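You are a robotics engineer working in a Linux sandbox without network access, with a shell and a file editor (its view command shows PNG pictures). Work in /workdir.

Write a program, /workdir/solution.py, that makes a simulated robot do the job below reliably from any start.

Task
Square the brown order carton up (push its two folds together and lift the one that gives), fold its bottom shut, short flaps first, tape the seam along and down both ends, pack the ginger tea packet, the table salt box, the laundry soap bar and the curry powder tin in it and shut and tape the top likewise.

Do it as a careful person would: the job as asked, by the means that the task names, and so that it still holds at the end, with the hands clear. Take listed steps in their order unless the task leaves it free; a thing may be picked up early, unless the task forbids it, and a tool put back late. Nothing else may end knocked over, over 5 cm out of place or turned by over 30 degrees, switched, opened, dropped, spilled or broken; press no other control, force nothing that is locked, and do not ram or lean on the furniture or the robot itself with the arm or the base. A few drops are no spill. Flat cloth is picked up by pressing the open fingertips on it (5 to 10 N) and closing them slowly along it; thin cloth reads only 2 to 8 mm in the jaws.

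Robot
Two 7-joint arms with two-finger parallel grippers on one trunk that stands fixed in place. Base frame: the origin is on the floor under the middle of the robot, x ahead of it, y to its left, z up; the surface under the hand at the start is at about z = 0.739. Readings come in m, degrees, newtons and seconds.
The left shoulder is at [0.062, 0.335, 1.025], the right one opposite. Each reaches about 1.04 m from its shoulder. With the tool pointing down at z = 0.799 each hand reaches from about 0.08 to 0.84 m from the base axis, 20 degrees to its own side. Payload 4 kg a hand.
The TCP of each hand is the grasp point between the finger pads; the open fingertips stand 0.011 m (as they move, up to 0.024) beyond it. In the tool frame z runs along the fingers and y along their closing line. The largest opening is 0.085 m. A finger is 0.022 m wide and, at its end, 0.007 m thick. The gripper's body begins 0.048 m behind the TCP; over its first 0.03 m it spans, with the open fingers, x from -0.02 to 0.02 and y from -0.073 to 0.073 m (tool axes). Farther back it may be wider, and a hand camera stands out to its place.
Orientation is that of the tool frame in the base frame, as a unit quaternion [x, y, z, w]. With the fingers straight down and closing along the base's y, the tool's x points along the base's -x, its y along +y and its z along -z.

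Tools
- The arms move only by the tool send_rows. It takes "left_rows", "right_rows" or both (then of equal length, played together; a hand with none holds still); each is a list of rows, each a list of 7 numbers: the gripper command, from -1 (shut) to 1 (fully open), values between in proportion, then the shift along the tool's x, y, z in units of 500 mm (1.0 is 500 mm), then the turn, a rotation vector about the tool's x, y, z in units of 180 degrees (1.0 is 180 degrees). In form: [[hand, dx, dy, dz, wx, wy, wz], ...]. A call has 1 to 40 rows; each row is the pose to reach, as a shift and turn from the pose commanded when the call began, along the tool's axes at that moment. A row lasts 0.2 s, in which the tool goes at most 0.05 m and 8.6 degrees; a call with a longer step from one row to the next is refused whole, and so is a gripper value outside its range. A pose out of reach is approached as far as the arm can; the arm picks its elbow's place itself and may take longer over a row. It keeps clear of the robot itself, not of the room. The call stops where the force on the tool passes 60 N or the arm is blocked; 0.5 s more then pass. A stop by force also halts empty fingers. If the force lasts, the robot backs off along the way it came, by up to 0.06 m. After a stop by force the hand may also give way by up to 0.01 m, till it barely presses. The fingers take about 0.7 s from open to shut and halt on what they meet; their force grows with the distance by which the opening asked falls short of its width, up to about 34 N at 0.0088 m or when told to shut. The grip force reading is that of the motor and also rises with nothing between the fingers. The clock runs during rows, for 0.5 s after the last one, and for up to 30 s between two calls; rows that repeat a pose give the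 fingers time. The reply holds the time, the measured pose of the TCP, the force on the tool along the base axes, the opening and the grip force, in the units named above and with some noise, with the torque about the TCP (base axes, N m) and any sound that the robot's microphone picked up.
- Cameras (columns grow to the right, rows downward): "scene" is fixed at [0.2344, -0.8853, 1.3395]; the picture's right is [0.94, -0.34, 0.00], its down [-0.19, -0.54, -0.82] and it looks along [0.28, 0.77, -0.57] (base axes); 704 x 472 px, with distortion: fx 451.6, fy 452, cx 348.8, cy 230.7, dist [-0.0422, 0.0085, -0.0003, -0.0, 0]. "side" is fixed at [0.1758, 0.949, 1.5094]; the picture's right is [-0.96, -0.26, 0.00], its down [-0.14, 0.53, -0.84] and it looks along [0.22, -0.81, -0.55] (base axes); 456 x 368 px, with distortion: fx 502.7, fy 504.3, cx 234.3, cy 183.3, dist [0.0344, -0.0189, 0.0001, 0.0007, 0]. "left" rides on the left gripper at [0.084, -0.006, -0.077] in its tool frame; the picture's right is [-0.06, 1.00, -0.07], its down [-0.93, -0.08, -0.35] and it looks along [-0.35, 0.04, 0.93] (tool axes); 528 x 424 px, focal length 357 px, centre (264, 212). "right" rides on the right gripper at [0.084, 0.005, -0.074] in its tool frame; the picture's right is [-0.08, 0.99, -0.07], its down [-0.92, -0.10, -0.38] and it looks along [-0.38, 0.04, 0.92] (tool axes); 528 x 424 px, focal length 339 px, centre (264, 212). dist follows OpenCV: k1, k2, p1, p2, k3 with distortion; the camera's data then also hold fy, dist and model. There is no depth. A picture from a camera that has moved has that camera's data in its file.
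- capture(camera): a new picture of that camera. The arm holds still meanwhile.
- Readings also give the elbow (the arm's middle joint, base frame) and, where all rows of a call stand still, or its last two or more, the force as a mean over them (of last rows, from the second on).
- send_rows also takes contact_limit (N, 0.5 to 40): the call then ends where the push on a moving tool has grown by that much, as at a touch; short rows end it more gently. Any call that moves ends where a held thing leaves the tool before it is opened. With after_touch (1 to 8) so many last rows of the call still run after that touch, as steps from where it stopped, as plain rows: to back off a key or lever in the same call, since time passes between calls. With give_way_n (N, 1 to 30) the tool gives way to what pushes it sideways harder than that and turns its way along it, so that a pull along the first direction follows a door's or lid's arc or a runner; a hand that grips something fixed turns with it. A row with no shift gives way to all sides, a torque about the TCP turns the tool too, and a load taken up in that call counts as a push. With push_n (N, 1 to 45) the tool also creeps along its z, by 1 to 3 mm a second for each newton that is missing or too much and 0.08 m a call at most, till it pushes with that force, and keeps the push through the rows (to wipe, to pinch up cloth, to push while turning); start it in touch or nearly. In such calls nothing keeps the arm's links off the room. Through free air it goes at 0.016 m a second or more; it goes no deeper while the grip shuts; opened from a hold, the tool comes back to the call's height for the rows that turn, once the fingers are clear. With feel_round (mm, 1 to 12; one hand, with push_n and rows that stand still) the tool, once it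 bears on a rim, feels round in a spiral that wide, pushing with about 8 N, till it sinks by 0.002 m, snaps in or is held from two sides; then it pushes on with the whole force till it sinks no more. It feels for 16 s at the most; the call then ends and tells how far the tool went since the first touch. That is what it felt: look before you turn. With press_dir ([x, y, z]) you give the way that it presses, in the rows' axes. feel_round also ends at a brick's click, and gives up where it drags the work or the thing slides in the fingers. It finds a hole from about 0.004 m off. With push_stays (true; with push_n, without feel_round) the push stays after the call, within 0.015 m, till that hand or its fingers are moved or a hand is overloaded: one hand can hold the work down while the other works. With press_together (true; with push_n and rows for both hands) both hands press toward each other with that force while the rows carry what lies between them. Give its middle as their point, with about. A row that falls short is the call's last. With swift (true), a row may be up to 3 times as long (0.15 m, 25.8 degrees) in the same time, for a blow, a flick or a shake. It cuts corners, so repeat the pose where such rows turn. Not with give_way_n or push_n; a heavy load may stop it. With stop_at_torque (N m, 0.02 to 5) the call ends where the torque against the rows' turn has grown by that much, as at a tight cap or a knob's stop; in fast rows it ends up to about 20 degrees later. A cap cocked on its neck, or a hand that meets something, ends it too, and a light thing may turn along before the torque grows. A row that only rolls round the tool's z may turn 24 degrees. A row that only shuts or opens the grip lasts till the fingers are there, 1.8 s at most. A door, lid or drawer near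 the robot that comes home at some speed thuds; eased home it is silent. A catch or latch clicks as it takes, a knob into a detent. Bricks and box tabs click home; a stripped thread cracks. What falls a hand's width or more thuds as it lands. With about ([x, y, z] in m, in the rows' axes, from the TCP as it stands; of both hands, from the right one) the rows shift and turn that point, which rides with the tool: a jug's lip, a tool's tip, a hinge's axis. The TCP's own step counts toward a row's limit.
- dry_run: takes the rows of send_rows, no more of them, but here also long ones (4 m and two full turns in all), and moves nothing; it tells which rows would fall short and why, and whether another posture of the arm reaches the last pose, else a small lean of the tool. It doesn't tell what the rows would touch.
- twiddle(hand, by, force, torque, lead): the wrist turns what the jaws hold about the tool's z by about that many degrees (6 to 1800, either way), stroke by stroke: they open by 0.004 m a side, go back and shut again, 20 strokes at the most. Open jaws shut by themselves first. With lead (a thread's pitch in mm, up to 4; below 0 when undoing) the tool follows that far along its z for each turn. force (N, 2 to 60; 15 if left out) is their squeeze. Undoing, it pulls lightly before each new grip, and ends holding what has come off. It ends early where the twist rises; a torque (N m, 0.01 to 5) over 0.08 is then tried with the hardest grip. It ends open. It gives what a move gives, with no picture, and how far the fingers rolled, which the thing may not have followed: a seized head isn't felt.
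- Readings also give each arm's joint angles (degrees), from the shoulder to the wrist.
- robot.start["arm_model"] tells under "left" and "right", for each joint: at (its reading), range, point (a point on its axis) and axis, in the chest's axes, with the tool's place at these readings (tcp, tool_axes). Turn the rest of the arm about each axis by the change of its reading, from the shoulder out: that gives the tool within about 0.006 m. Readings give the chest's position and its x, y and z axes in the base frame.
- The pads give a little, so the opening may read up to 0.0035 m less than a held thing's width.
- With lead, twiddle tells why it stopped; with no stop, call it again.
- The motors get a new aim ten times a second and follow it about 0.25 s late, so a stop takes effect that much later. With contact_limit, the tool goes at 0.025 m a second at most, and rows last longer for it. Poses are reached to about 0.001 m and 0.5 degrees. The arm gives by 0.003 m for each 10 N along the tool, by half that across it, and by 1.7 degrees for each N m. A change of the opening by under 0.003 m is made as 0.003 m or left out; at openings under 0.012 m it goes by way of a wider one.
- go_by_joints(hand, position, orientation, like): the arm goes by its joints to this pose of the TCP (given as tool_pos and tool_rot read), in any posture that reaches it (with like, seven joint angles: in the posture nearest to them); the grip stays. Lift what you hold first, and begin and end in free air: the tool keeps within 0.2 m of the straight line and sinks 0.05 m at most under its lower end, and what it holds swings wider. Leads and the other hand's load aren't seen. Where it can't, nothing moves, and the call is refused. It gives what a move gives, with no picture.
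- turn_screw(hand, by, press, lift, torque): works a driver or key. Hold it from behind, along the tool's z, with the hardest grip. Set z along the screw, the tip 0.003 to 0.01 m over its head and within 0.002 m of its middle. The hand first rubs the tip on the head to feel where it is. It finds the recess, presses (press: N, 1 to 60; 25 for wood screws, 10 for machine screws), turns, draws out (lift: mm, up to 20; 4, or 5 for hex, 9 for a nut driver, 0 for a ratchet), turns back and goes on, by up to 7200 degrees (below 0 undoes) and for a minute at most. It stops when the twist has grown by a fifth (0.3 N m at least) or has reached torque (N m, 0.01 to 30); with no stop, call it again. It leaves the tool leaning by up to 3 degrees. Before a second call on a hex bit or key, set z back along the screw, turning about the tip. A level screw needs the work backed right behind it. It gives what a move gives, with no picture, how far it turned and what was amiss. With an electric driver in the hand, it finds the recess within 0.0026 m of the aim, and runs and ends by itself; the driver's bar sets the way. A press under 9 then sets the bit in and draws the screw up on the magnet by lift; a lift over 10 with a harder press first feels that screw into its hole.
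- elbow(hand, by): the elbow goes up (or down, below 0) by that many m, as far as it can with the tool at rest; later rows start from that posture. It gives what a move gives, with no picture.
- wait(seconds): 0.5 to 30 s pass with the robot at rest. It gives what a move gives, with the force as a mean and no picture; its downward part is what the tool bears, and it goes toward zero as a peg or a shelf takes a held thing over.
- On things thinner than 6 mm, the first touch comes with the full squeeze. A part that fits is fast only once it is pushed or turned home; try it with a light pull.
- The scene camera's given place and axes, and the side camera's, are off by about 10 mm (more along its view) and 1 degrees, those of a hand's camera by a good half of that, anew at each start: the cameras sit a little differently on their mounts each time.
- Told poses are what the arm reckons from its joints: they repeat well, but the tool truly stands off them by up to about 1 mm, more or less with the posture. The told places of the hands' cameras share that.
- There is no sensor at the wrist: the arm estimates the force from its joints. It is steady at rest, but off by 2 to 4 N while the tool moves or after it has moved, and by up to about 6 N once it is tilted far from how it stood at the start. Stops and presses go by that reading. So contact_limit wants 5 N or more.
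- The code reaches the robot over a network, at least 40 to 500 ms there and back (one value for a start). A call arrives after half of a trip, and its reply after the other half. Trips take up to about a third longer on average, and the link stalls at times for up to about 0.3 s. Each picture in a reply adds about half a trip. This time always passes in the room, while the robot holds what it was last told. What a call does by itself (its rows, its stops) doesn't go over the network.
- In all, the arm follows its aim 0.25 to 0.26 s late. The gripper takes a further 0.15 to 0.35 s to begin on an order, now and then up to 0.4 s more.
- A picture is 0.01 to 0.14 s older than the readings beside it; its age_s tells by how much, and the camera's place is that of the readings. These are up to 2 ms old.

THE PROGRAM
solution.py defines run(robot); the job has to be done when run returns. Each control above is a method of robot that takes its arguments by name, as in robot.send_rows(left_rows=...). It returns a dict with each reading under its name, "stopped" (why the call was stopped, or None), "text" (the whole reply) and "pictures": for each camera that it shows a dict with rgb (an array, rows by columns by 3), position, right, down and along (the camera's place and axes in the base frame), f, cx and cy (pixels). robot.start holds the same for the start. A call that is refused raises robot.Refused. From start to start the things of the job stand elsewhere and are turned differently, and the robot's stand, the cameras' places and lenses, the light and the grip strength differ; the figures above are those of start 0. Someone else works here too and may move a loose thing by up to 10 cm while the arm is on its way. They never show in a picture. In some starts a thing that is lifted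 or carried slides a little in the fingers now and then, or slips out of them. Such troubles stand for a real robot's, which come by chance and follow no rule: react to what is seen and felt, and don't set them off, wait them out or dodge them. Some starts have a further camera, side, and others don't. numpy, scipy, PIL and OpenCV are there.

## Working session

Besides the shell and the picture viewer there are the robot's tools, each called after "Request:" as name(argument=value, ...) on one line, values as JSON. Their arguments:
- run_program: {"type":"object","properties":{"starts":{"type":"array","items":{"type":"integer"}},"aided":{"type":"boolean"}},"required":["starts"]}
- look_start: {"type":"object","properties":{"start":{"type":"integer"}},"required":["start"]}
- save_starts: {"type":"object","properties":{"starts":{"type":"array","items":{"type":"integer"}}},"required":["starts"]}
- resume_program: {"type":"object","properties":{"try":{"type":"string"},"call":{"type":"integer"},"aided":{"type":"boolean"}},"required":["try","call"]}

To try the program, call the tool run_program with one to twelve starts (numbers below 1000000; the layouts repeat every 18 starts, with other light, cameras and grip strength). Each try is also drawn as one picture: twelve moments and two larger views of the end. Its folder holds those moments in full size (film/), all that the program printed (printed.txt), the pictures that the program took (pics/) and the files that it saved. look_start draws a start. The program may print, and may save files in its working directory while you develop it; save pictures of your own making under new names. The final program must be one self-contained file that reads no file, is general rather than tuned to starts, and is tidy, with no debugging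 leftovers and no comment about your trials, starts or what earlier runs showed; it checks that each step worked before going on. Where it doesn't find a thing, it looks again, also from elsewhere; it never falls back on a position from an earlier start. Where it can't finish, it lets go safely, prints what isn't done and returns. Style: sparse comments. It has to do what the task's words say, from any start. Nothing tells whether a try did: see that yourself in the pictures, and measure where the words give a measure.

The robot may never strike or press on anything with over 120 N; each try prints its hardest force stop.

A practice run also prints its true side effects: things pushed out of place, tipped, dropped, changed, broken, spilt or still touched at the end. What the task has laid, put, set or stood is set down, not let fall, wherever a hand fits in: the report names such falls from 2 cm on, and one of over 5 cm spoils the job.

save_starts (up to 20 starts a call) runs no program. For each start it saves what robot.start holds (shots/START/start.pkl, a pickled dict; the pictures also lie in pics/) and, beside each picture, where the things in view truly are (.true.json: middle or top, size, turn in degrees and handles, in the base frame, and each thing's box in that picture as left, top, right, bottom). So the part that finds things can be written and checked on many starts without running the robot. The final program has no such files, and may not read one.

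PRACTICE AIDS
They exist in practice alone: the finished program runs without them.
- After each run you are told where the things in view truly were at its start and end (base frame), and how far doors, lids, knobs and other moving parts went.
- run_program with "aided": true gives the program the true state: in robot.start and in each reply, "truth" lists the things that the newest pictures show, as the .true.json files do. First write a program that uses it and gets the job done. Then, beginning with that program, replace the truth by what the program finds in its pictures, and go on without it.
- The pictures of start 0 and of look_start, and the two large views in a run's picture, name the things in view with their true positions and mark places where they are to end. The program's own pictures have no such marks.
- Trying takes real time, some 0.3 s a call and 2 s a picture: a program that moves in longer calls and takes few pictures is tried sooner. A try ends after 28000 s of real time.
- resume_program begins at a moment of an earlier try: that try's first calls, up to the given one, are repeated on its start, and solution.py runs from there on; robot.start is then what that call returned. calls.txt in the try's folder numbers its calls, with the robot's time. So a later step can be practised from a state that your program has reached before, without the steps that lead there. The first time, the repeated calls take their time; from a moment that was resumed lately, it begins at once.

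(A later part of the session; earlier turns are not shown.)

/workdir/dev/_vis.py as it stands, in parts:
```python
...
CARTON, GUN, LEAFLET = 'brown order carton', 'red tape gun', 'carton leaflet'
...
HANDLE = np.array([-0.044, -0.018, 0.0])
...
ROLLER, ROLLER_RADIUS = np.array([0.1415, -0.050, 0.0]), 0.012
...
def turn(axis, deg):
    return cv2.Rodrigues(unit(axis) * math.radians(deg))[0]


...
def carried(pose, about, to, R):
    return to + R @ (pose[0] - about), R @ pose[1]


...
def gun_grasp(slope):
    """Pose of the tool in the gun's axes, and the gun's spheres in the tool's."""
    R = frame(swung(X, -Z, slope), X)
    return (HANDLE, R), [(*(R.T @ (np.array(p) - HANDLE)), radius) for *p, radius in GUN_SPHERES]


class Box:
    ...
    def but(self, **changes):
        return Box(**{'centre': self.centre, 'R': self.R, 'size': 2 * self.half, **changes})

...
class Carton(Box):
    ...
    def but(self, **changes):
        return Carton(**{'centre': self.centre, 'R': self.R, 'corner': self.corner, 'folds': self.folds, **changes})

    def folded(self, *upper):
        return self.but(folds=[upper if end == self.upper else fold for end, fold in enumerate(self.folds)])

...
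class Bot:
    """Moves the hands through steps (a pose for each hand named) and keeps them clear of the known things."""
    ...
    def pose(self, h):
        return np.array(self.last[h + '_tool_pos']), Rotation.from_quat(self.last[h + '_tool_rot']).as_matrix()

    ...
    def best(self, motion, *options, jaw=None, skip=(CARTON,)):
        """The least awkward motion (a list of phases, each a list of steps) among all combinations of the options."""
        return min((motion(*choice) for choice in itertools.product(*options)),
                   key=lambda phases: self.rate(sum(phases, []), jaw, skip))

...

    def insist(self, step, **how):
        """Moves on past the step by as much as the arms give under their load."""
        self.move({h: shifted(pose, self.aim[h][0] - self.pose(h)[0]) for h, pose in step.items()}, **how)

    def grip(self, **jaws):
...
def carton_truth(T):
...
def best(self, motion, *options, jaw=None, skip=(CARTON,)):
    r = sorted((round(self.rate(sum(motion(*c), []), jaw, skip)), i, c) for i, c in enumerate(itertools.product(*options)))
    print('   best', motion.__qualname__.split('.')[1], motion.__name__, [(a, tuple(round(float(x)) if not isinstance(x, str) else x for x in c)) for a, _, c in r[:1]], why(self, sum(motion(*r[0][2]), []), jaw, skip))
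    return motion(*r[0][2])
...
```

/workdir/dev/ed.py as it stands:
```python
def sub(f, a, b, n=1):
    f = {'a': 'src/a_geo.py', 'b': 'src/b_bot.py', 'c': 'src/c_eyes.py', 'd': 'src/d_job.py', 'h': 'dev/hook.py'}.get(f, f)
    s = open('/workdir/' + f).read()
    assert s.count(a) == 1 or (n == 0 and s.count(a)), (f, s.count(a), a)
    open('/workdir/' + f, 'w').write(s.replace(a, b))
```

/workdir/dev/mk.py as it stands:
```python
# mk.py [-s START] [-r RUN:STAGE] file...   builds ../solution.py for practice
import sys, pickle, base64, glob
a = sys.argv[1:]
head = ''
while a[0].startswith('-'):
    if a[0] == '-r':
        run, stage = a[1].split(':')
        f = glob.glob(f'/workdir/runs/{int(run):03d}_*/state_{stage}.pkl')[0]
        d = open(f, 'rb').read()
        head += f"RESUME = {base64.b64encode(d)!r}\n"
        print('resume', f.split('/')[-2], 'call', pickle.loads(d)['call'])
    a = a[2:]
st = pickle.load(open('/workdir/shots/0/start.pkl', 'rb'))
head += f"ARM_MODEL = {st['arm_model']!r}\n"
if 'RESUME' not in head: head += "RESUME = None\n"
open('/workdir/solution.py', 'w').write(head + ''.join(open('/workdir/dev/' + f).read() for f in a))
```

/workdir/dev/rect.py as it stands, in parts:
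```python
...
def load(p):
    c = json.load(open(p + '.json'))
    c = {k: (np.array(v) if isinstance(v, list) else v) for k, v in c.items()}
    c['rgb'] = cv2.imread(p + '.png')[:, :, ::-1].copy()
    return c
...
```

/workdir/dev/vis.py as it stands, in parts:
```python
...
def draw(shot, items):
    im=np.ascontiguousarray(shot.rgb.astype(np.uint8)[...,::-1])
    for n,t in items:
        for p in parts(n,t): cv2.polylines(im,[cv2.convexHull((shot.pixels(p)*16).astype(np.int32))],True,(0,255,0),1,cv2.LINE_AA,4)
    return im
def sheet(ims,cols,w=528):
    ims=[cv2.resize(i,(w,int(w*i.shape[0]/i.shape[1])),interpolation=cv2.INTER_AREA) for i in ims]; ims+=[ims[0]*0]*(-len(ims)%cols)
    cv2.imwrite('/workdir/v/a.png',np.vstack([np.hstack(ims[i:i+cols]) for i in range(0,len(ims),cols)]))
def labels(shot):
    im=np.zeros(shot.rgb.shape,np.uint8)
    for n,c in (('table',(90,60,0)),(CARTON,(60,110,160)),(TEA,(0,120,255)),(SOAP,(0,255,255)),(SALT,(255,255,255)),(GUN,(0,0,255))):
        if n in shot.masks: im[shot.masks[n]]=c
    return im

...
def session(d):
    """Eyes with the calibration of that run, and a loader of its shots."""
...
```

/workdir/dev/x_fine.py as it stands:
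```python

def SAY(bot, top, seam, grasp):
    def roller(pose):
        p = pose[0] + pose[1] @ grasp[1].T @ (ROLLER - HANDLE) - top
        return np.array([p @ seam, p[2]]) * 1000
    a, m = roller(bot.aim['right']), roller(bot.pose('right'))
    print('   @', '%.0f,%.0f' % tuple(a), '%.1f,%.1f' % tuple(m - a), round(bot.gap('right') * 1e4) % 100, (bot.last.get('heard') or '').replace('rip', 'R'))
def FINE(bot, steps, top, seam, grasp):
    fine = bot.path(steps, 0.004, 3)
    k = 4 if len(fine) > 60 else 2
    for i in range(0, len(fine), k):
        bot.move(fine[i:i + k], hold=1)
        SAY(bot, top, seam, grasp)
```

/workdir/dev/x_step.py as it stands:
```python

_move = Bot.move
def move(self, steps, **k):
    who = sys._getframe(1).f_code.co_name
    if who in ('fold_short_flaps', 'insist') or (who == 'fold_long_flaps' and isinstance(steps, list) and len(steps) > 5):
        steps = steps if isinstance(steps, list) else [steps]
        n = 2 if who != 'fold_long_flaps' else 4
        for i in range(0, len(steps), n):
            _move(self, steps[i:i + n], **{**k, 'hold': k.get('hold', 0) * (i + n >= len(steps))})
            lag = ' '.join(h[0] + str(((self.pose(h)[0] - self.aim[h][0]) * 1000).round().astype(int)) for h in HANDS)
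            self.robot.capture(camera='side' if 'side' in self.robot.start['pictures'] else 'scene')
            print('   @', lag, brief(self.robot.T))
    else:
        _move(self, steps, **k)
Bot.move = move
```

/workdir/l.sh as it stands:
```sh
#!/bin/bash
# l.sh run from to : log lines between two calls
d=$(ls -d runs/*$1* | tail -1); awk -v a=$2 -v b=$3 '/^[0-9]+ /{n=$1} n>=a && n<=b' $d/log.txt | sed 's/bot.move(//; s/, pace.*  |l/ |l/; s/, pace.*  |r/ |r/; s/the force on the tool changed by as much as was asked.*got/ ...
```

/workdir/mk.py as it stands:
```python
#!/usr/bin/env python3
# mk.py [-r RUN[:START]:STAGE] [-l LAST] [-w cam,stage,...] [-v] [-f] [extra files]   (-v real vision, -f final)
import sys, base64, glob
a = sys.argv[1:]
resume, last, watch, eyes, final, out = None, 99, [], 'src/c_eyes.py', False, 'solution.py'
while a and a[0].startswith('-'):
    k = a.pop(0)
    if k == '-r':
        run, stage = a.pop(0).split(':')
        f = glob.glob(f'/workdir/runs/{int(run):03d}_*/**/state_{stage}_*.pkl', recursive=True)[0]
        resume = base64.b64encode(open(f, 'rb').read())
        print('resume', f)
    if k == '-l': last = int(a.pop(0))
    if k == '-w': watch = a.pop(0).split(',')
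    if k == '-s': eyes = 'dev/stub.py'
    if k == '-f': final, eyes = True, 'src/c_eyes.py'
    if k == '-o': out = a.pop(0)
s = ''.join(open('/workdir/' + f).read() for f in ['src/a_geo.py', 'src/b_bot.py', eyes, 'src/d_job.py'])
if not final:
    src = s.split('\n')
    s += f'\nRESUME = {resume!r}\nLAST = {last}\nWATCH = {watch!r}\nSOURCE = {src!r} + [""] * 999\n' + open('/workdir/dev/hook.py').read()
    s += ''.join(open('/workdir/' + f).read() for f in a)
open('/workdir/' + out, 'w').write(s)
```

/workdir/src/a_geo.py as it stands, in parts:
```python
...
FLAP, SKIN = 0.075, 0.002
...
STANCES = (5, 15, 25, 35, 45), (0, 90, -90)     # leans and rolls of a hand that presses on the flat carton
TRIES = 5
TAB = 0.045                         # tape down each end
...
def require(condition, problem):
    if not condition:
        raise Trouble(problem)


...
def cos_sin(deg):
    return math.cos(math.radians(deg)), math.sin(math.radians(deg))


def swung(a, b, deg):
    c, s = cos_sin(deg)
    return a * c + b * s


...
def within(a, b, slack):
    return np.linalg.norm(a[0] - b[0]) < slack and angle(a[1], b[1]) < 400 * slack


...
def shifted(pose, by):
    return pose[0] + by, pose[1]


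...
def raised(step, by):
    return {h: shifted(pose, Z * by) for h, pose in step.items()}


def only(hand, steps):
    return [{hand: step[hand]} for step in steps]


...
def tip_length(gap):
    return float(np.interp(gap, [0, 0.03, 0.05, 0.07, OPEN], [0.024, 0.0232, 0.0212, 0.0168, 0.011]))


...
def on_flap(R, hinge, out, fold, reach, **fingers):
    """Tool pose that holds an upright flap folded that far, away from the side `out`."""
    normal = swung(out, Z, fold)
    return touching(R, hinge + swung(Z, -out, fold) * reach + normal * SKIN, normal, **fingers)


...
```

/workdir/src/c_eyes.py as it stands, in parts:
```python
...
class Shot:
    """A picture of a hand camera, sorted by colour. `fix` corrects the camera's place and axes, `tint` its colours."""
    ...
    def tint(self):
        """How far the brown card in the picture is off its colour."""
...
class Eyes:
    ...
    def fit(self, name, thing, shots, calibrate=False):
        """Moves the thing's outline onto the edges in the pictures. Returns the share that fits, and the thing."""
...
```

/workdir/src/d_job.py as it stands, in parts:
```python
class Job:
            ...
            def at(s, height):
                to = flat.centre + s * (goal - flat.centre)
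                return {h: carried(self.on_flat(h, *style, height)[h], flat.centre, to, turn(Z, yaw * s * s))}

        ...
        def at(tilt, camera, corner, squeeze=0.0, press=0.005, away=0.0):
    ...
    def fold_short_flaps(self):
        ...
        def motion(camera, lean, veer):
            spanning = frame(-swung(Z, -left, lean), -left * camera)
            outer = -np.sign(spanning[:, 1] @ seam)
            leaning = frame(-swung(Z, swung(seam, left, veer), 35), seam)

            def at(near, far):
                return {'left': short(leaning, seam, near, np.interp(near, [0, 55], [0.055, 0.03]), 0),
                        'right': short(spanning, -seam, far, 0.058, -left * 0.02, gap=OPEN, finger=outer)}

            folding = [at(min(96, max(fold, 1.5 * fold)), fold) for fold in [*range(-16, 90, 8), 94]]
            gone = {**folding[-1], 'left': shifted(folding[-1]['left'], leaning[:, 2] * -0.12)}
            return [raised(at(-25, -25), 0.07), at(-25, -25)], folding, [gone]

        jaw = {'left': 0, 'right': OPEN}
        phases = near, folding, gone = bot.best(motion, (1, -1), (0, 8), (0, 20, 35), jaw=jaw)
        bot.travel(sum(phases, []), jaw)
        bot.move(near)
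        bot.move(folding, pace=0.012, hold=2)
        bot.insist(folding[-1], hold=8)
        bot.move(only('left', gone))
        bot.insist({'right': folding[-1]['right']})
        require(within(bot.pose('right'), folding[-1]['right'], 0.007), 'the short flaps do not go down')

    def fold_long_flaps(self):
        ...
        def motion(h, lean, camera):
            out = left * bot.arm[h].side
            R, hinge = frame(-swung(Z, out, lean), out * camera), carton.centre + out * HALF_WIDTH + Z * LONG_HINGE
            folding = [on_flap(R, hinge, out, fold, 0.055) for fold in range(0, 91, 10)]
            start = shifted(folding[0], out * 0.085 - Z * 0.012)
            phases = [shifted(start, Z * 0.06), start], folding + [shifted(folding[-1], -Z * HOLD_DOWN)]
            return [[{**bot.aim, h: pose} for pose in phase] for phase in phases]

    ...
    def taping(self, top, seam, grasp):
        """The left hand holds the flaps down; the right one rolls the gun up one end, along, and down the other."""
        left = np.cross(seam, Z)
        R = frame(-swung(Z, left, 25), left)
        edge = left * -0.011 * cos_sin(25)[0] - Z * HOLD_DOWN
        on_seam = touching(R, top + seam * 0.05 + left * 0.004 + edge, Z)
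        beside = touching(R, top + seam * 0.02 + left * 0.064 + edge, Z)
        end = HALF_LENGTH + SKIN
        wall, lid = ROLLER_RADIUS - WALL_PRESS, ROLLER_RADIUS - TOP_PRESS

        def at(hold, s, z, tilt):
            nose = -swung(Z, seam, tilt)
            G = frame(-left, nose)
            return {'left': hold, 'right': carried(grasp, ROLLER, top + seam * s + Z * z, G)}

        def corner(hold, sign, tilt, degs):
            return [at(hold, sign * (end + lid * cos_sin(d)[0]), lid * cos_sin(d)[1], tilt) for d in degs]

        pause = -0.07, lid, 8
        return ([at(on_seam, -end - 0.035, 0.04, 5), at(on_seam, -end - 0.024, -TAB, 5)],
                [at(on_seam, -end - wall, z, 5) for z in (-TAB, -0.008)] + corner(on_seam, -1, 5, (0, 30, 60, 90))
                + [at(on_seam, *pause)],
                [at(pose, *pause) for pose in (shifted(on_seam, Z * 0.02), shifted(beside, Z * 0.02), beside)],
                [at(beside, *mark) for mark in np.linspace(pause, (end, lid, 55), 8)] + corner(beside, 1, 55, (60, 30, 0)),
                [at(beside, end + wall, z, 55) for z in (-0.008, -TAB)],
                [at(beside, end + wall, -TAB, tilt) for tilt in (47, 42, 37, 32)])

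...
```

```bash
cd /workdir && f=$(ls -d runs/047*)/log.txt; grep -E "find|Setb" $f | cut -c1-150; grep " @ l" $f | sed 's/   @ //; s/  */ /g'; grep " @ [^l]" $f | sed 's/   @ //' | tr '\n' '|'
```

```text
   find 189 s69 f84 brown orde err [-3.6  0.4 -1.2] dy-1.0 corner 89.7 folds [90. 90.  0.  0.] | rbf:90 fbf:90 bbf:87 rw:88 lbf:90 btf:4 [0.474, -0.07
   find 191 s77 f99 red tape g at [ 0.466 -0.605  0.767] y53 moved [ 0. -0.] 0
Setback: the tape does not stick
   find 266 s80 s71 f68 f59 s90 s85 f76 f79 brown orde err [-0.8 -0.1 -1.2] dy0.5 corner 87.3 folds [90. 90.  0.  0.] | fbf:89 bbf:87 lbf:90 rbf:90 rw
   find 289 s81 f59 brown orde err [ 0.2  3.9 -1.2] dy-1.7 corner 89.1 folds [90. 90.  0.  0.] | rbf:90 bbf:90 fbf:90 rw:88 lbf:90 btf:3 [0.285, -0.14
   find 291 s78 f100 red tape g at [ 0.469 -0.6    0.767] y53 moved [3. 4.] 0
Setback: the right hand fell short
l[-1 0 0] r[0 0 0] rw:90 [0.471, -0.065, 0.865] y-165.0 t90
l[-1 0 0] r[0 0 0] rw:90 [0.471, -0.065, 0.865] y-165.0 t90
l[-2 -1 1] r[ 1 0 -1] rbf:8 lbf:7 rw:88 [0.474, -0.065, 0.865] y-165.0 t90
l[-2 -1 4] r[2 1 1] rbf:32 lbf:20 rw:88 [0.473, -0.065, 0.866] y-165.0 t90
l[-2 -2 4] r[2 0 1] rbf:54 lbf:33 rw:86 [0.474, -0.066, 0.865] y-166.0 t90
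l[-4 -3 8] r[2 0 3] rbf:60 lbf:50 rw:86 [0.474, -0.067, 0.865] y-166.0 t90
l[-4 -3 9] r[2 1 5] rbf:69 bbf:-3 lbf:64 rw:86 [0.474, -0.067, 0.865] y-166.0 t90
l[-3 -3 6] r[4 1 8] rbf:78 lbf:78 bbf:-3 rw:87 fbf:-3 [0.474, -0.067, 0.865] y-166.0 t90
l[-3 -2 4] r[3 1 5] rbf:84 lbf:88 rw:87 [0.473, -0.066, 0.865] y-166.0 t90
l[-3 -2 5] r[3 2 3] rbf:90 lbf:99 rw:87 [0.473, -0.066, 0.865] y-166.0 t90
l[-1 0 0] r[1 1 3] lbf:99 rbf:90 rw:87 [0.47, -0.067, 0.865] y-166.0 t90
l[-1 0 0] r[0 1 2] lbf:96 rbf:89 rw:87 [0.47, -0.067, 0.865] y-166.0 t90
l[-1 2 1] r[ 1 -2 3] fbf:21 lbf:96 rbf:88 rw:88 btf:4 [0.473, -0.074, 0.865] y-167.0 t90
l[-2 -1 4] r[ 1 -1 3] fbf:61 lbf:96 rbf:88 rw:88 btf:4 [0.473, -0.074, 0.865] y-167.0 t90
l[-2 -1 11] r[ 1 -1 2] fbf:90 lbf:97 rbf:90 rw:88 btf:4 [0.473, -0.075, 0.865] y-167.0 t90
l[-1 0 11] r[ 1 -4 1] fbf:90 bbf:33 lbf:90 rbf:90 rw:88 [0.473, -0.073, 0.865] y-167.0 t90
l[-1 -1 11] r[ 1 -3 4] fbf:90 bbf:69 lbf:90 rbf:90 rw:88 btf:3 [0.473, -0.074, 0.865] y-167.0 t90
l[-1 -1 11] r[ 1 -1 11] fbf:90 bbf:90 lbf:90 rbf:90 rw:88 btf:3 [0.473, -0.074, 0.865] y-167.0 t90
l[-1 -1 -1] r[ 1 -1 0] fbf:89 rbf:90 lbf:90 bbf:87 rw:88 [0.285, -0.142, 0.865] y179.0 t90
l[-1 0 -1] r[ 1 -1 0] fbf:89 bbf:87 rbf:90 lbf:90 rw:88 [0.285, -0.142, 0.865] y179.0 t90
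l[-1 -3 11] r[ 0 -1 0] fbf:90 bbf:87 rbf:90 lbf:90 rw:88 btf:3 [0.285, -0.145, 0.865] y179.0 t90
l[ 0 -3 11] r[0 0 0] fbf:90 bbf:87 rbf:90 lbf:90 rw:88 [0.285, -0.144, 0.865] y179.0 t90
l[ 0 -3 11] r[0 0 1] fbf:90 bbf:87 rbf:90 lbf:90 rw:88 [0.285, -0.144, 0.865] y179.0 t90
l[-1 -2 11] r[ 0 0 11] bbf:90 fbf:90 rbf:90 lbf:90 rw:88 [0.285, -0.143, 0.865] y179.0 t90
-122,-45 -1.1,0.3 20 |-121,-45 -2.2,0.4 20 |-119,-45 -3.5,-0.1 20 |-118,-45 -4.8,-0.1 20 |-116,-45 -4.9,-0.3 20 R|-114,-41 -5.7,-0.5 20 |-114,-34 -5.5,-0.3 20 R|-114,-27 -5.3,-0.4 20 |-114,-19 -5.0,-0.5 20 |-114,-12 -5.5,-0.2 20 R|-116,-5 -4.3,-0.4 20 |-118,-0 -1.1,0.4 20 |-117,4 -0.1,0.2 20 |-114,7 -0.7,0.4 20 |-110,8 -3.4,0.4 20 R|-104,8 -6.7,1.7 24 |-98,8 -7.9,2.3 28 |-92,8 -8.2,2.3 36 |-86,8 -8.7,2.4 43 |-80,8 -10.3,2.3 49 |-74,8 -8.8,2.2 56 |-71,8 -9.1,3.6 60 |-65,8 0.9,-0.2 20 |-57,8 1.1,0.4 20 snap|-48,8 0.7,0.1 20 |-40,8 1.6,-0.2 20 |-31,8 1.3,-0.2 20 |-23,8 1.1,-0.4 20 |-14,8 0.2,0.2 20 |-6,8 1.1,-0.4 20 |3,8 0.5,-0.4 20 |12,8 1.5,-0.2 20 |20,8 -2.9,1.8 20 R|29,8 0.3,-0.3 20 |37,8 0.3,0.2 20 |46,8 0.9,-0.3 20 |54,8 0.4,-0.0 20 |63,8 0.8,-0.6 20 |71,8 -0.4,0.3 20 |80,8 0.2,-0.0 20 |88,8 -0.0,0.1 20 |97,8 1.3,0.0 20 |105,8 -1.5,1.5 20 |113,5 -4.1,4.4 20 |115,-0 -4.9,5.9 24 |-122,-45 -0.8,0.5 20 |-121,-45 -1.2,0.1 20 |-119,-45 -2.7,-0.1 20 |-118,-45 -4.3,-0.6 20 |-116,-45 -5.2,-0.3 20 |-115,-45 -5.9,0.1 20 R|-113,-41 -5.6,-0.8 20 |-113,-34 -5.1,-0.6 20 R|-113,-27 -5.0,-0.5 20 |-113,-19 -5.1,-0.2 20 |-113,-12 -4.8,0.3 20 R|-114,-5 -3.9,-0.2 20 |-117,-0 -2.3,0.3 20 |-116,4 -2.0,0.0 20 |-113,7 -2.2,0.8 20 |-109,8 -4.4,1.0 20 R|-103,8 -7.6,1.2 24 |-97,8 -9.1,1.4 28 |-91,8 -8.6,1.5 36 |-85,8 -9.6,1.5 43 |-79,8 -9.8,1.1 53 |-73,8 -10.7,1.3 56 |-70,8 -11.0,1.2 60 |-64,8 0.8,0.4 20 |-55,8 -3.6,1.1 20 |-47,8 -7.1,2.0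 20 |-38,8 -7.7,2.1 28 |-30,8 -8.2,2.4 36 |-21,8 -5.4,4.3 43 |-13,8 -3.5,4.8 43 |-4,8 -3.2,3.9 43 R|5,8 -2.2,3.5 39 |13,8 -2.6,3.0 39 R|22,8 -3.1,3.4 39 |30,8 -6.8,2.2 39 R|39,8 -14.3,2.7 36 |
```

```bash
cd /workdir && python3 - <<'EOF'
exec(open('dev/ed.py').read())
sub('d','''            folding = [at(min(96, max(fold, 1.5 * fold)), fold) for fold in [*range(-16, 90, 8), 94]]
            gone = {**folding[-1], 'left': shifted(folding[-1]['left'], leaning[:, 2] * -0.12)}
            return [raised(at(-25, -25), 0.07), at(-25, -25)], folding, [gone]
''','''            folding = [at(max(fold, 1.5 * fold), min(fold, 44)) for fold in range(-16, 65, 8)]
            closing = [at(96, fold) for fold in range(54, 95, 10)]
            gone = {**closing[-1], 'left': shifted(closing[-1]['left'], leaning[:, 2] * -0.12)}
            return [raised(at(-25, -25), 0.07), at(-25, -25)], folding, closing, [gone]
''')
sub('d','''        phases = near, folding, gone = bot.best(motion, (1, -1), (0, 8), (0, 20, 35), jaw=jaw)''',
'''        phases = near, folding, closing, gone = bot.best(motion, (1, -1), (0, 8), (0, 20, 35), jaw=jaw)''')
sub('d','''        bot.insist(folding[-1], hold=8)
        bot.move(only('left', gone))
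        bot.insist({'right': folding[-1]['right']})
        require(within(bot.pose('right'), folding[-1]['right'], 0.007), 'the short flaps do not go down')
''','''        bot.insist('left', folding[-1])
        bot.move(only('right', closing), pace=0.012, hold=2)
        bot.insist('right', closing[-1])
        bot.move(only('left', gone))
        bot.insist('right', closing[-1])
        require(within(bot.pose('right'), closing[-1]['right'], 0.007), 'the short flaps do not go down')
''')
sub('b','''    def insist(self, step, **how):
        """Moves on past the step by as much as the arms give under their load."""
        self.move({h: shifted(pose, self.aim[h][0] - self.pose(h)[0]) for h, pose in step.items()}, **how)
''','''    def insist(self, h, step):
        """Moves on past the step by as much as the arm gives under its load."""
        self.move({h: shifted(step[h], self.aim[h][0] - self.pose(h)[0])}, hold=3)
''')
sub('d','''            folding = [on_flap(R, hinge, out, fold, 0.055) for fold in range(0, 91, 10)]
            start = shifted(folding[0], out * 0.085 - Z * 0.012)
''','''            folding = [on_flap(R, hinge, out, -8, 0.055)]
            start = shifted(folding[0], out * 0.077 - Z * 0.011)
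            for fold in range(0, 91, 10):
                # Bearing down on the flap's edge, rather than pushing its face, keeps the carton from tipping.
                on_edge = fold < 90 - lean
                reach = np.interp(fold, [0, 10, 60, 90], [FLAP, 0.072, 0.072, 0.065]) - (0 if on_edge else 0.015)
                point = hinge + swung(Z, -out, fold) * reach + swung(out, Z, fold) * SKIN
                folding.append((point - R @ [camera * (-0.004 if on_edge else 0.011), 0, tip_length(0)], R))
''')
sub('d','''        def corner(hold, sign, tilt, degs):
            return [at(hold, sign * (end + lid * cos_sin(d)[0]), lid * cos_sin(d)[1], tilt) for d in degs]

        pause = -0.07, lid, 8
''','''        pause = -0.07, lid, 8
        up = [(-end - wall, -TAB), (-end - wall, -0.008), (-end - 0.012, 0.02), (0.01 - end, 0.02), (0.012 - end, lid)]
        corner = [(end + lid * cos_sin(deg)[0], lid * cos_sin(deg)[1], 55) for deg in (90, 60, 30, 0)]
''')
sub('d','''                [at(on_seam, -end - wall, z, 5) for z in (-TAB, -0.008)] + corner(on_seam, -1, 5, (0, 30, 60, 90))
                + [at(on_seam, *pause)],
''','''                [at(on_seam, *mark, 5) for mark in up] + [at(on_seam, *pause)],
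''')
sub('d','''np.linspace(pause, (end, lid, 55), 8)] + corner(beside, 1, 55, (60, 30, 0)),''','''[*np.linspace(pause, corner[0], 7, endpoint=False), *corner]],''')
EOF
sed -i 's/^TRIES = 5/TRIES = 5/' src/a_geo.py; echo "TRIES = 1" > dev/x_once.py; ./mk.py -r 45:6 -l 6 dev/x_fine.py dev/x_step.py dev/x_once.py
cat > at.sh <<'EOF'
#!/bin/bash
f=$(ls -d runs/* | tail -1)/log.txt; grep -E "find|Setb|best fold" $f | cut -c1-110; grep " @ l" $f | sed 's/   @ //; s/  */ /g; s/ t90//; s/0\.//g'; grep " @ [^l]" $f | sed 's/   @ //; s/ 20 / /' | tr '\n' '|'
EOF
chmod +x at.sh
```

```text
resume /workdir/runs/045_start198/state_6_140.pkl
```

Request:
resume_program(try="045_start198", call=140, aided=true)

```text
start 198: the program ran to its end; ended at 551 s after 134 calls; force stops 0; side effects: none; picture: runs/048_start198/film.png
truly, at the start (base frame, m): brown order carton middle [0.46, -0.254, 0.74], turned -91.0 degrees; ginger tea packet middle [0.32, 0.086, 0.757], turned -19.0 degrees; brown order carton inside top [0.416, -0.253, 0.817], turned -91.0 degrees; table salt box middle [0.578, 0.218, 0.759], turned 7.0 degrees; laundry soap bar middle [0.47, -0.008, 0.756], turned -162.0 degrees; curry powder tin middle [0.416, 0.238, 0.76], turned 12.0 degrees; brown order carton back top flap middle [0.545, -0.407, 0.75], turned to 0.0 degrees (shut 90.0, open 0.0); brown order carton back wall middle [0.456, -0.404, 0.75], turned to 178.0 degrees (shut 90.0, open 0.0); brown order carton front top flap middle [0.549, -0.257, 0.74], turned to 0.0 degrees (shut 90.0, open 0.0); brown order carton back bottom flap middle [0.367, -0.402, 0.75], turned to 0.0 degrees (shut 90.0, open 0.0); brown order carton left top flap middle [0.546, -0.226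, 0.747], turned to 0.0 degrees (shut 90.0, open 0.0); brown order carton left wall middle [0.461, -0.224, 0.747], turned to 2.0 degrees (shut 90.0, open 0.0); brown order carton front bottom flap middle [0.371, -0.252, 0.74], turned to 0.0 degrees (shut 90.0, open 0.0); red tape gun middle [0.467, -0.606, 0.768], turned 53.0 degrees; brown order carton left bottom flap middle [0.376, -0.222, 0.747], turned to 0.0 degrees (shut 90.0, open 0.0); carton leaflet middle [0.779, -0.226, 0.871], turned -85.0 degrees
truly, at the end (base frame, m): brown order carton middle [0.475, -0.065, 0.865], turned -166.0 degrees; ginger tea packet middle [0.32, 0.34, 0.757], turned -90.0 degrees; brown order carton inside top [0.493, -0.139, 0.91], turned -166.0 degrees; table salt box middle [0.578, 0.218, 0.759], turned 7.0 degrees; laundry soap bar middle [0.72, 0.172, 0.756], turned -135.0 degrees; curry powder tin middle [0.416, 0.238, 0.76], turned 12.0 degrees; brown order carton front bottom flap middle [0.484, -0.102, 0.916], turned to 90.3 degrees (shut 90.0, open 0.0); brown order carton back bottom flap middle [0.496, -0.178, 0.916], turned to 90.2 degrees (shut 90.0, open 0.0); brown order carton left bottom flap middle [0.557, -0.123, 0.912], turned to 90.0 degrees (shut 90.0, open 0.0); brown order carton right bottom flap middle [0.424, -0.158, 0.912], turned to 90.0 degrees (shut 90.0, open 0.0); brown order carton back wall middle [0.505, -0.216, 0.865], turned to 92.5 degrees (shut 90.0, open 0.0); brown order carton left wall middle [0.594, -0.115, 0.865], turned to 87.5 degrees (shut 90.0, open 0.0); brown order carton right wall middle [0.387, -0.165, 0.865], turned to 87.5 degrees (shut 90.0, open 0.0); brown order carton front top flap middle [0.476, -0.066, 0.776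], turned to 1.1 degrees (shut 90.0, open 0.0); brown order carton back top flap middle [0.505, -0.215, 0.776], turned to 0.9 degrees (shut 90.0, open 0.0); brown order carton left top flap middle [0.594, -0.115, 0.78], turned to -0.1 degrees (shut 90.0, open 0.0)
truly, parts that move: brown order carton back top flap turns from 90 (shut) to 0 (open) degrees: 0 at the start, -0.6 to 4.3 on the way, 0.9 at the end; brown order carton back wall turns from 90 (shut) to 0 (open) degrees: 178 at the start, 90.5 to 178 on the way, 92.5 at the end; brown order carton front top flap turns from 90 (shut) to 0 (open) degrees: 0 at the start, -3.2 to 2.5 on the way, 1.1 at the end; brown order carton back bottom flap turns from 90 (shut) to 0 (open) degrees: 0 at the start, -4.7 to 90.3 on the way, 90.2 at the end; brown order carton left top flap turns from 90 (shut) to 0 (open) degrees: 0 at the start, -0.1 to 0 on the way, -0.1 at the end; brown order carton left wall turns from 90 (shut) to 0 (open) degrees: 2 at the start, 2 to 89.5 on the way, 87.5 at the end; brown order carton front bottom flap turns from 90 (shut) to 0 (open) degrees: 0 at the start, -0.7 to 90.5 on the way, 90.3 at the end; brown order carton left bottom flap turns from 90 (shut) to 0 (open) degrees: 0 at the start, -0.2 to 95.2 on the way, 90 at the end
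reached 6 shut and tape the bottom setbacks 1
```

```bash
cd /workdir && ./at.sh
```

```text
   best fold_short_flaps motion [(0, (1, 0, 20))] 
   best fold_long_flaps motion [(73, ('left', 45, 1))] 
   best fold_long_flaps motion [(0, ('right', 25, 1))] 
   find 192 s69 f84 brown orde err [-3.4  0.1 -1.2] dy-0.8 corner 89.6 folds [90. 90.  0.  0.] | rbf:90 fbf:90
   find 195 s78 f100 red tape g at [ 0.467 -0.605  0.767] y53 moved [ 0. -0.] 0
Setback: the tape does not stick
   find 273 s88 s84 f74 f76 brown orde err [ 0.2  0.2 -1.2] dy-0.4 corner 87.7 folds [90. 90.  0.  0.] | fbf:9
l[-2 0 0] r[0 1 0] rw:90 [471, -065, 865] y-165.0
l[-1 0 0] r[ 0 0 -1] rw:90 [471, -065, 865] y-165.0
l[-2 -1 1] r[ 1 0 -1] rbf:8 lbf:7 rw:89 [473, -065, 865] y-165.0
l[-2 -2 4] r[2 0 0] rbf:33 lbf:18 rw:87 [474, -066, 866] y-165.0
l[-1 -2 5] r[2 0 1] rbf:55 lbf:33 rw:86 [474, -066, 865] y-166.0
l[-3 -2 8] r[2 0 2] rbf:60 lbf:37 rw:86 [474, -066, 865] y-166.0
l[-3 -3 10] r[2 0 2] rbf:68 lbf:37 bbf:-3 rw:86 [474, -067, 865] y-166.0
l[-6 -5 18] r[2 0 1] rbf:74 lbf:37 bbf:-5 rw:86 [474, -067, 865] y-166.0
l[-2 -2 5] r[1 1 2] rbf:107 lbf:59 rw:88 [474, -066, 865] y-166.0
l[-1 -1 4] r[0 1 2] rbf:106 lbf:82 rw:88 [474, -066, 865] y-166.0
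l[-1 -1 4] r[0 1 1] rbf:106 lbf:93 rw:88 [474, -066, 865] y-166.0
l[-1 -1 4] r[0 1 1] rbf:106 lbf:95 rw:88 [474, -066, 865] y-166.0
l[-1 0 1] r[-1 1 1] lbf:95 rbf:94 rw:88 [473, -065, 865] y-167.0
l[0 0 0] r[-1 0 1] lbf:95 rbf:94 rw:88 [473, -065, 865] y-167.0
l[1 0 4] r[ 0 -1 1] fbf:18 lbf:95 rbf:95 rw:88 [476, -068, 865] y-167.0
l[-1 -1 4] r[ 0 -1 1] fbf:56 lbf:95 rbf:95 rw:88 [476, -068, 865] y-167.0
l[ 0 -3 11] r[-1 1 1] fbf:90 lbf:95 rbf:94 rw:88 [475, -066, 865] y-167.0
l[ 0 -2 11] r[ 1 -1 2] fbf:90 bbf:21 lbf:90 rbf:90 rw:88 [475, -065, 865] y-167.0
l[ 0 -2 11] r[1 0 2] fbf:90 bbf:59 lbf:90 rbf:90 rw:88 [475, -065, 865] y-167.0
l[ 0 -4 11] r[ 0 3 11] fbf:90 bbf:90 lbf:90 rbf:90 rw:88 [475, -066, 865] y-167.0
-122,-45 -1.3,0.7 |-121,-45 -2.5,0.5 |-120,-45 -3.6,0.6 |-118,-45 -4.3,0.5 R|-116,-41 -5.6,0.8 |-116,-34 -5.2,-0.1 R|-116,-27 -5.5,0.5 |-116,-19 -5.0,0.4 |-116,-12 -5.0,0.5 R|-117,-5 -3.8,0.8 |-119,2 0.4,0.9 |-121,9 0.6,0.7 |-123,16 1.3,0.4 |-120,20 0.7,0.9 |-113,20 1.3,1.0 |-106,20 1.0,0.7 |-102,17 0.8,1.0 |-100,11 0.1,4.2 R|-97,8 -0.1,6.9 |-92,8 -0.8,6.7 |-86,8 -0.7,6.9 R|-81,8 -0.9,6.6 |-76,8 -1.0,6.3 |-73,8 -0.7,6.3 R|-67,8 -0.4,5.8 |-58,8 -1.3,5.8 |-50,8 -1.3,5.6 R|-41,8 -1.9,5.8 |-33,8 -2.8,5.7 R|-24,8 -3.2,5.6 |-16,8 -3.5,5.4 R|-7,8 -2.0,5.4 |2,8 -3.0,5.4 R|10,8 -3.3,5.4 |19,8 -2.9,5.4 R|27,8 -3.0,5.1 |36,8 -3.4,5.2 R|44,8 -2.6,5.1 |53,8 -2.7,5.2 R|61,8 -2.3,5.3 |70,8 -2.9,4.8 R|78,8 -2.3,4.6 |87,8 -1.0,4.4 R|95,8 -1.8,4.8 |104,8 -0.6,4.3 |111,5 2.7,-0.5 |114,-0 4.1,-1.2 R|111,-5 5.0,-1.8 |110,-12 5.1,-2.0 |110,-19 5.0,-2.0 |110,-27 5.0,-2.1 |110,-34 4.8,-2.4 |110,-41 4.6,-2.3 |110,-45 5.1,-2.3 |
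```

```bash
cd /workdir && ls runs/048_start198/pics | tail -8; python3 - <<'EOF'
import cv2,glob,numpy as np
f=sorted(glob.glob('runs/048_start198/pics/*.png'))[-3:]
ims=[cv2.imread(x) for x in f]
ims=[cv2.resize(i,(int(i.shape[1]*400/i.shape[0]),400)) for i in ims]
cv2.imwrite('v/a.png',np.hstack(ims))
EOF
```

```text
233_right.json
233_right.png
313_left.json
313_left.png
314_right.json
314_right.png
315_scene.json
315_scene.png
```

View /workdir/v/a.png

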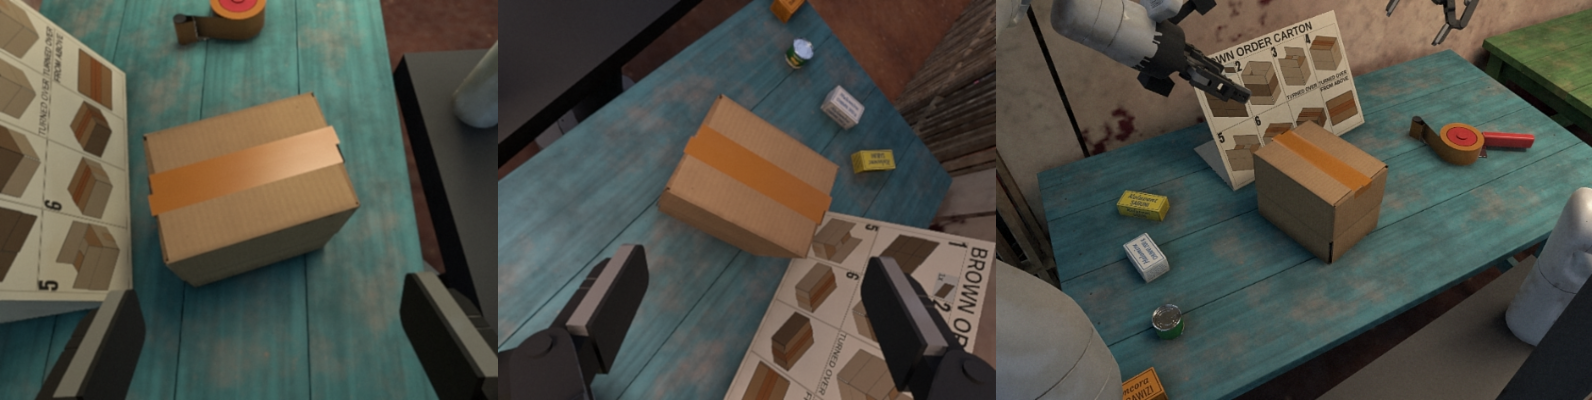

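```bash
cd /workdir && python3 - <<'EOF'
import cv2,glob,numpy as np
a=cv2.imread('runs/048_start198/pics/315_scene.png'); b=cv2.imread('runs/048_start198/pics/313_left.png')
k=a.shape[0]/400
A=a[int(110*k):int(270*k),int(240*k):int(400*k)]
k=b.shape[0]/400
B=b[int(80*k):int(300*k),int(140*k):int(360*k)]
cv2.imwrite('v/a.png',np.hstack([cv2.resize(x,(440,440),interpolation=cv2.INTER_CUBIC) for x in (A,B)]))
EOF
./l.sh 048_ 255 266 | grep -v " @ " | cut -c1-140
```

```text
255 509s roll_tape:lay(down, 1) |l F[-3 1 16] gap0 g21 d[1 -2 11] |r F[-1 2 0] gap22 g31 d[-2 0 1] 
256 510s roll_tape:lay(down, 1) |l F[-3 1 16] gap0 g21 d[1 -2 11] |r F[0 1 1] gap22 g31 d[-2 1 1] 
257 512s roll_tape:lay(down, 1) |l F[-3 1 16] gap0 g21 d[1 -2 11] |r F[-2 0 1] gap22 g31 d[-2 1 1] 
258 512s roll_tape:lay(down, 1) |l F[-3 1 16] gap0 g20 d[1 -2 11] |r F[-1 1 1] gap22 g31 d[-2 0 1] 
259 516s tape:[{'right': shifted(bot.ai |r F[4 1 -1] gap22 g30 d[-1 2 1] snap
260 518s tape:{'left': shifted(bot.aim[|l F[-2 0 0] gap0 g25 
 !! way put 1260 rS760q6=113@10/26
261 522s put:travel |r F[-1 -3 -2] gap22 g30 q[-48 42 -24 91 33 56 62] 
262 523s put:travel |r F[-1 -3 -4] gap22 g30 q[-48 43 -24 90 32 56 62] 
263 526s put:bot.attempt(raised(place, -0.001), |r F[-2 -1 3] gap22 g31 d[0 0 3] 
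264 528s put:bot.grip(**{h: opening}) |r F[-1 -1 0] gap50 g0 d[0 0 3] 
265 530s put:raised(place, height), pa |r F[-2 -1 1] gap50 g0 
Setback: the tape does not stick
266 532s withdraw:bot.attempt({h: (p + (Z - R[:, 2]) |r F[-1 -1 -1] gap50 g0 
```

View /workdir/v/a.png

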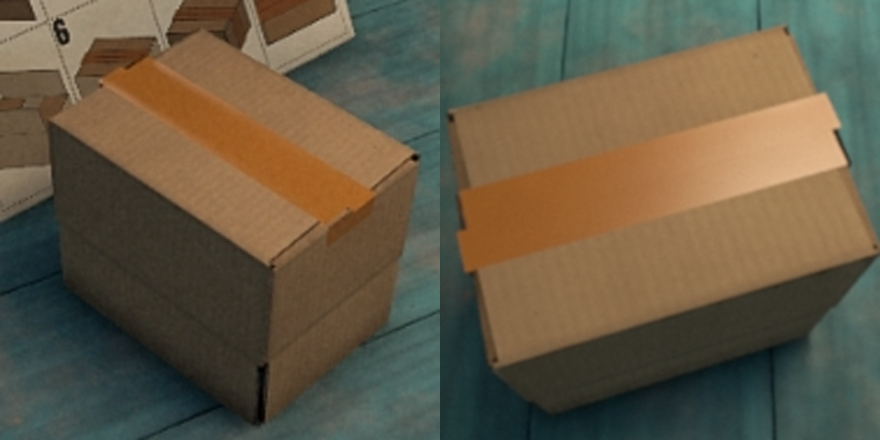

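```bash
cd /workdir && sed -n '257,260p' runs/048_start198/calls.txt; cat > dev/x_p.py <<'EOF'

def run(robot):
    bot = Bot(robot); bot.jaw['right'] = 0
    grasp = gun_grasp(100)[0]; seam = swung(X, Y, 193); left = np.cross(seam, Z)
    p0 = bot.aim['right']; r0 = p0[0] + p0[1] @ grasp[1].T @ (ROLLER - HANDLE)
    out = []
    for deep, up, tilt in [(0, 20, 0), (0, 35, 0), (0, 20, 0), (0, 0, 0), (0, 20, 0), (2, 20, 0), (4, 20, 0), (0, 20, 0), (0, 20, -5), (0, 20, 5), (0, 20, 10), (0, 0, 10), (0, 20, 0), (6, 20, 0), (9, 20, 0), (9, 0, 0)]:
        bot.heard = ''
        bot.move({'right': carried(p0, r0, r0 - seam * deep / 1000 + Z * up / 1000, turn(left, -tilt))}, pace=0.004, deg=3, hold=2)
        p = bot.pose('right'); r = p[0] + p[1] @ grasp[1].T @ (ROLLER - HANDLE) - r0
        nose = p[1] @ grasp[1].T @ X
        out.append(f"{deep},{up},{math.degrees(math.acos(-nose[2])):.0f}: {-r @ seam * 1000:.1f} {bot.heard}")
    print(' | '.join(out))
EOF
./mk.py dev/x_p.py
```

```text
257 511.5 s send_rows
258 512.4 s send_rows
259 515.6 s send_rows
260 517.5 s send_rows
```

Request:
resume_program(try="048_start198", call=258, aided=true)

```text
start 198: the program ran to its end; ended at 543 s after 16 calls; force stops 0; side effects: order carton front bottom is still touched; order tape gun is still touched; picture: runs/049_start198/film.png
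truly, at the start (base frame, m): brown order carton middle [0.46, -0.254, 0.74], turned -91.0 degrees; ginger tea packet middle [0.32, 0.086, 0.757], turned -19.0 degrees; brown order carton inside top [0.416, -0.253, 0.817], turned -91.0 degrees; table salt box middle [0.578, 0.218, 0.759], turned 7.0 degrees; laundry soap bar middle [0.47, -0.008, 0.756], turned -162.0 degrees; curry powder tin middle [0.416, 0.238, 0.76], turned 12.0 degrees; brown order carton back top flap middle [0.545, -0.407, 0.75], turned to 0.0 degrees (shut 90.0, open 0.0); brown order carton back wall middle [0.456, -0.404, 0.75], turned to 178.0 degrees (shut 90.0, open 0.0); brown order carton front top flap middle [0.549, -0.257, 0.74], turned to 0.0 degrees (shut 90.0, open 0.0); brown order carton back bottom flap middle [0.367, -0.402, 0.75], turned to 0.0 degrees (shut 90.0, open 0.0); brown order carton left top flap middle [0.546, -0.226, 0.747], turned to 0.0 degrees (shut 90.0, open 0.0); brown order carton left wall middle [0.461, -0.224, 0.747], turned to 2.0 degrees (shut 90.0, open 0.0); brown order carton front bottom flap middle [0.371, -0.252, 0.74], turned to 0.0 degrees (shut 90.0, open 0.0); red tape gun middle [0.467, -0.606, 0.768], turned 53.0 degrees; brown order carton left bottom flap middle [0.376, -0.222, 0.747], turned to 0.0 degrees (shut 90.0, open 0.0); carton leaflet middle [0.779, -0.226, 0.871], turned -85.0 degrees
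truly, at the end (base frame, m): brown order carton middle [0.481, -0.07, 0.865], turned -166.0 degrees; ginger tea packet middle [0.32, 0.34, 0.757], turned -90.0 degrees; brown order carton inside top [0.5, -0.145, 0.91], turned -166.0 degrees; table salt box middle [0.578, 0.218, 0.759], turned 7.0 degrees; laundry soap bar middle [0.72, 0.172, 0.756], turned -135.0 degrees; curry powder tin middle [0.416, 0.238, 0.76], turned 12.0 degrees; brown order carton front bottom flap middle [0.49, -0.107, 0.916], turned to 90.2 degrees (shut 90.0, open 0.0); red tape gun middle [0.3, -0.185, 0.992], turned 11.0 degrees; brown order carton right bottom flap middle [0.431, -0.164, 0.912], turned to 89.9 degrees (shut 90.0, open 0.0); brown order carton back bottom flap middle [0.503, -0.184, 0.916], turned to 90.2 degrees (shut 90.0, open 0.0); brown order carton left bottom flap middle [0.563, -0.127, 0.912], turned to 89.9 degrees (shut 90.0, open 0.0); brown order carton right wall middle [0.393, -0.172, 0.865], turned to 87.6 degrees (shut 90.0, open 0.0); brown order carton left wall middle [0.6, -0.119, 0.865], turned to 87.6 degrees (shut 90.0, open 0.0); brown order carton back wall middle [0.513, -0.221, 0.865], turned to 92.4 degrees (shut 90.0, open 0.0); brown order carton front top flap middle [0.48, -0.069, 0.776], turned to -1.7 degrees (shut 90.0, open 0.0); brown order carton right top flap middle [0.393, -0.172, 0.78], turned to -0.0 degrees (shut 90.0, open 0.0)
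truly, parts that move: brown order carton back top flap turns from 90 (shut) to 0 (open) degrees: 0 at the start, -0.6 to 4.3 on the way, 4.1 at the end; brown order carton back wall turns from 90 (shut) to 0 (open) degrees: 178 at the start, 90.5 to 178 on the way, 92.4 at the end; brown order carton front top flap turns from 90 (shut) to 0 (open) degrees: 0 at the start, -3.2 to 2.5 on the way, -1.7 at the end; brown order carton back bottom flap turns from 90 (shut) to 0 (open) degrees: 0 at the start, -4.7 to 90.3 on the way, 90.2 at the end; brown order carton left top flap turns from 90 (shut) to 0 (open) degrees: 0 at the start, -0.1 to 0 on the way, -0.1 at the end; brown order carton left wall turns from 90 (shut) to 0 (open) degrees: 2 at the start, 2 to 89.5 on the way, 87.6 at the end; brown order carton front bottom flap turns from 90 (shut) to 0 (open) degrees: 0 at the start, -0.7 to 90.5 on the way, 90.2 at the end; brown order carton left bottom flap turns from 90 (shut) to 0 (open) degrees: 0 at the start, -0.2 to 95.2 on the way, 89.9 at the end
0,20,54: 0.2  | 0,35,54: -0.2  | 0,20,54: 0.1  | 0,0,54: 0.2  | 0,20,54: 0.3  | 2,20,53: 0.6 rip | 4,20,53: 1.7  | 0,20,54: 1.7  | 0,20,49: 1.6  | 0,20,59: 1.4  | 0,20,64: 1.2  | 0,0,64: 1.3 rip | 0,20,54: 1.7 rip | 6,20,53: 3.8  | 9,20,53: 6.3  | 9,0,53: 7.0 rip
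```

```bash
cd /workdir && python3 - <<'EOF'
s=open('dev/x_p.py').read()
import re
s=re.sub(r'in \[\(0, 20, 0\).*\]:','in [(-4,0,0),(-4,0,-3),(-4,20,-3),(-3,20,-3),(-2,20,-3),(-1,20,-3),(0,20,-3),(-4,20,-3),(-4,0,3),(-3,0,3),(-2,0,3),(-1,0,3),(0,0,3),(1,0,3),(2,0,3),(3,0,3)]:',s)
s=s.replace('turn(left, -tilt)','turn(Z, tilt)').replace('{math.degrees(math.acos(-nose[2])):.0f}','{tilt}')
open('dev/x_p.py','w').write(s)
exec(open('dev/vis.py').read())
e,shot,ns=session('045_start198')
h,T,p=pickle.load(open('runs/048_start198/shot_192.pkl','rb')); s=Shot(p,e.fix[h],e.tint[h])
c=carton_truth(T).folded(90,90)
sh,f=e.fit(CARTON,c.but(centre=c.centre-Z*0.0012),[s]); print(sh,(f.centre-c.centre)*1000,f.corner)
sh,f2=e.fit(CARTON,c,[s]); print(sh,(f2.centre-c.centre)*1000,f2.corner)
a=draw(s,[(CARTON,f)]); b=labels(s); b=np.ascontiguousarray(b); 
sheet([cv2.resize(x[60:360,110:410],(600,600)) for x in (a,draw(s,[(CARTON,c)]))],2,560)
EOF
./mk.py dev/x_p.py
```

```text
0.8470290771175728 [-1.848  0.134 -1.2  ] 89.44875485545137
0.8092892329345531 [-2.431  0.402  0.   ] 89.65244440863314
```

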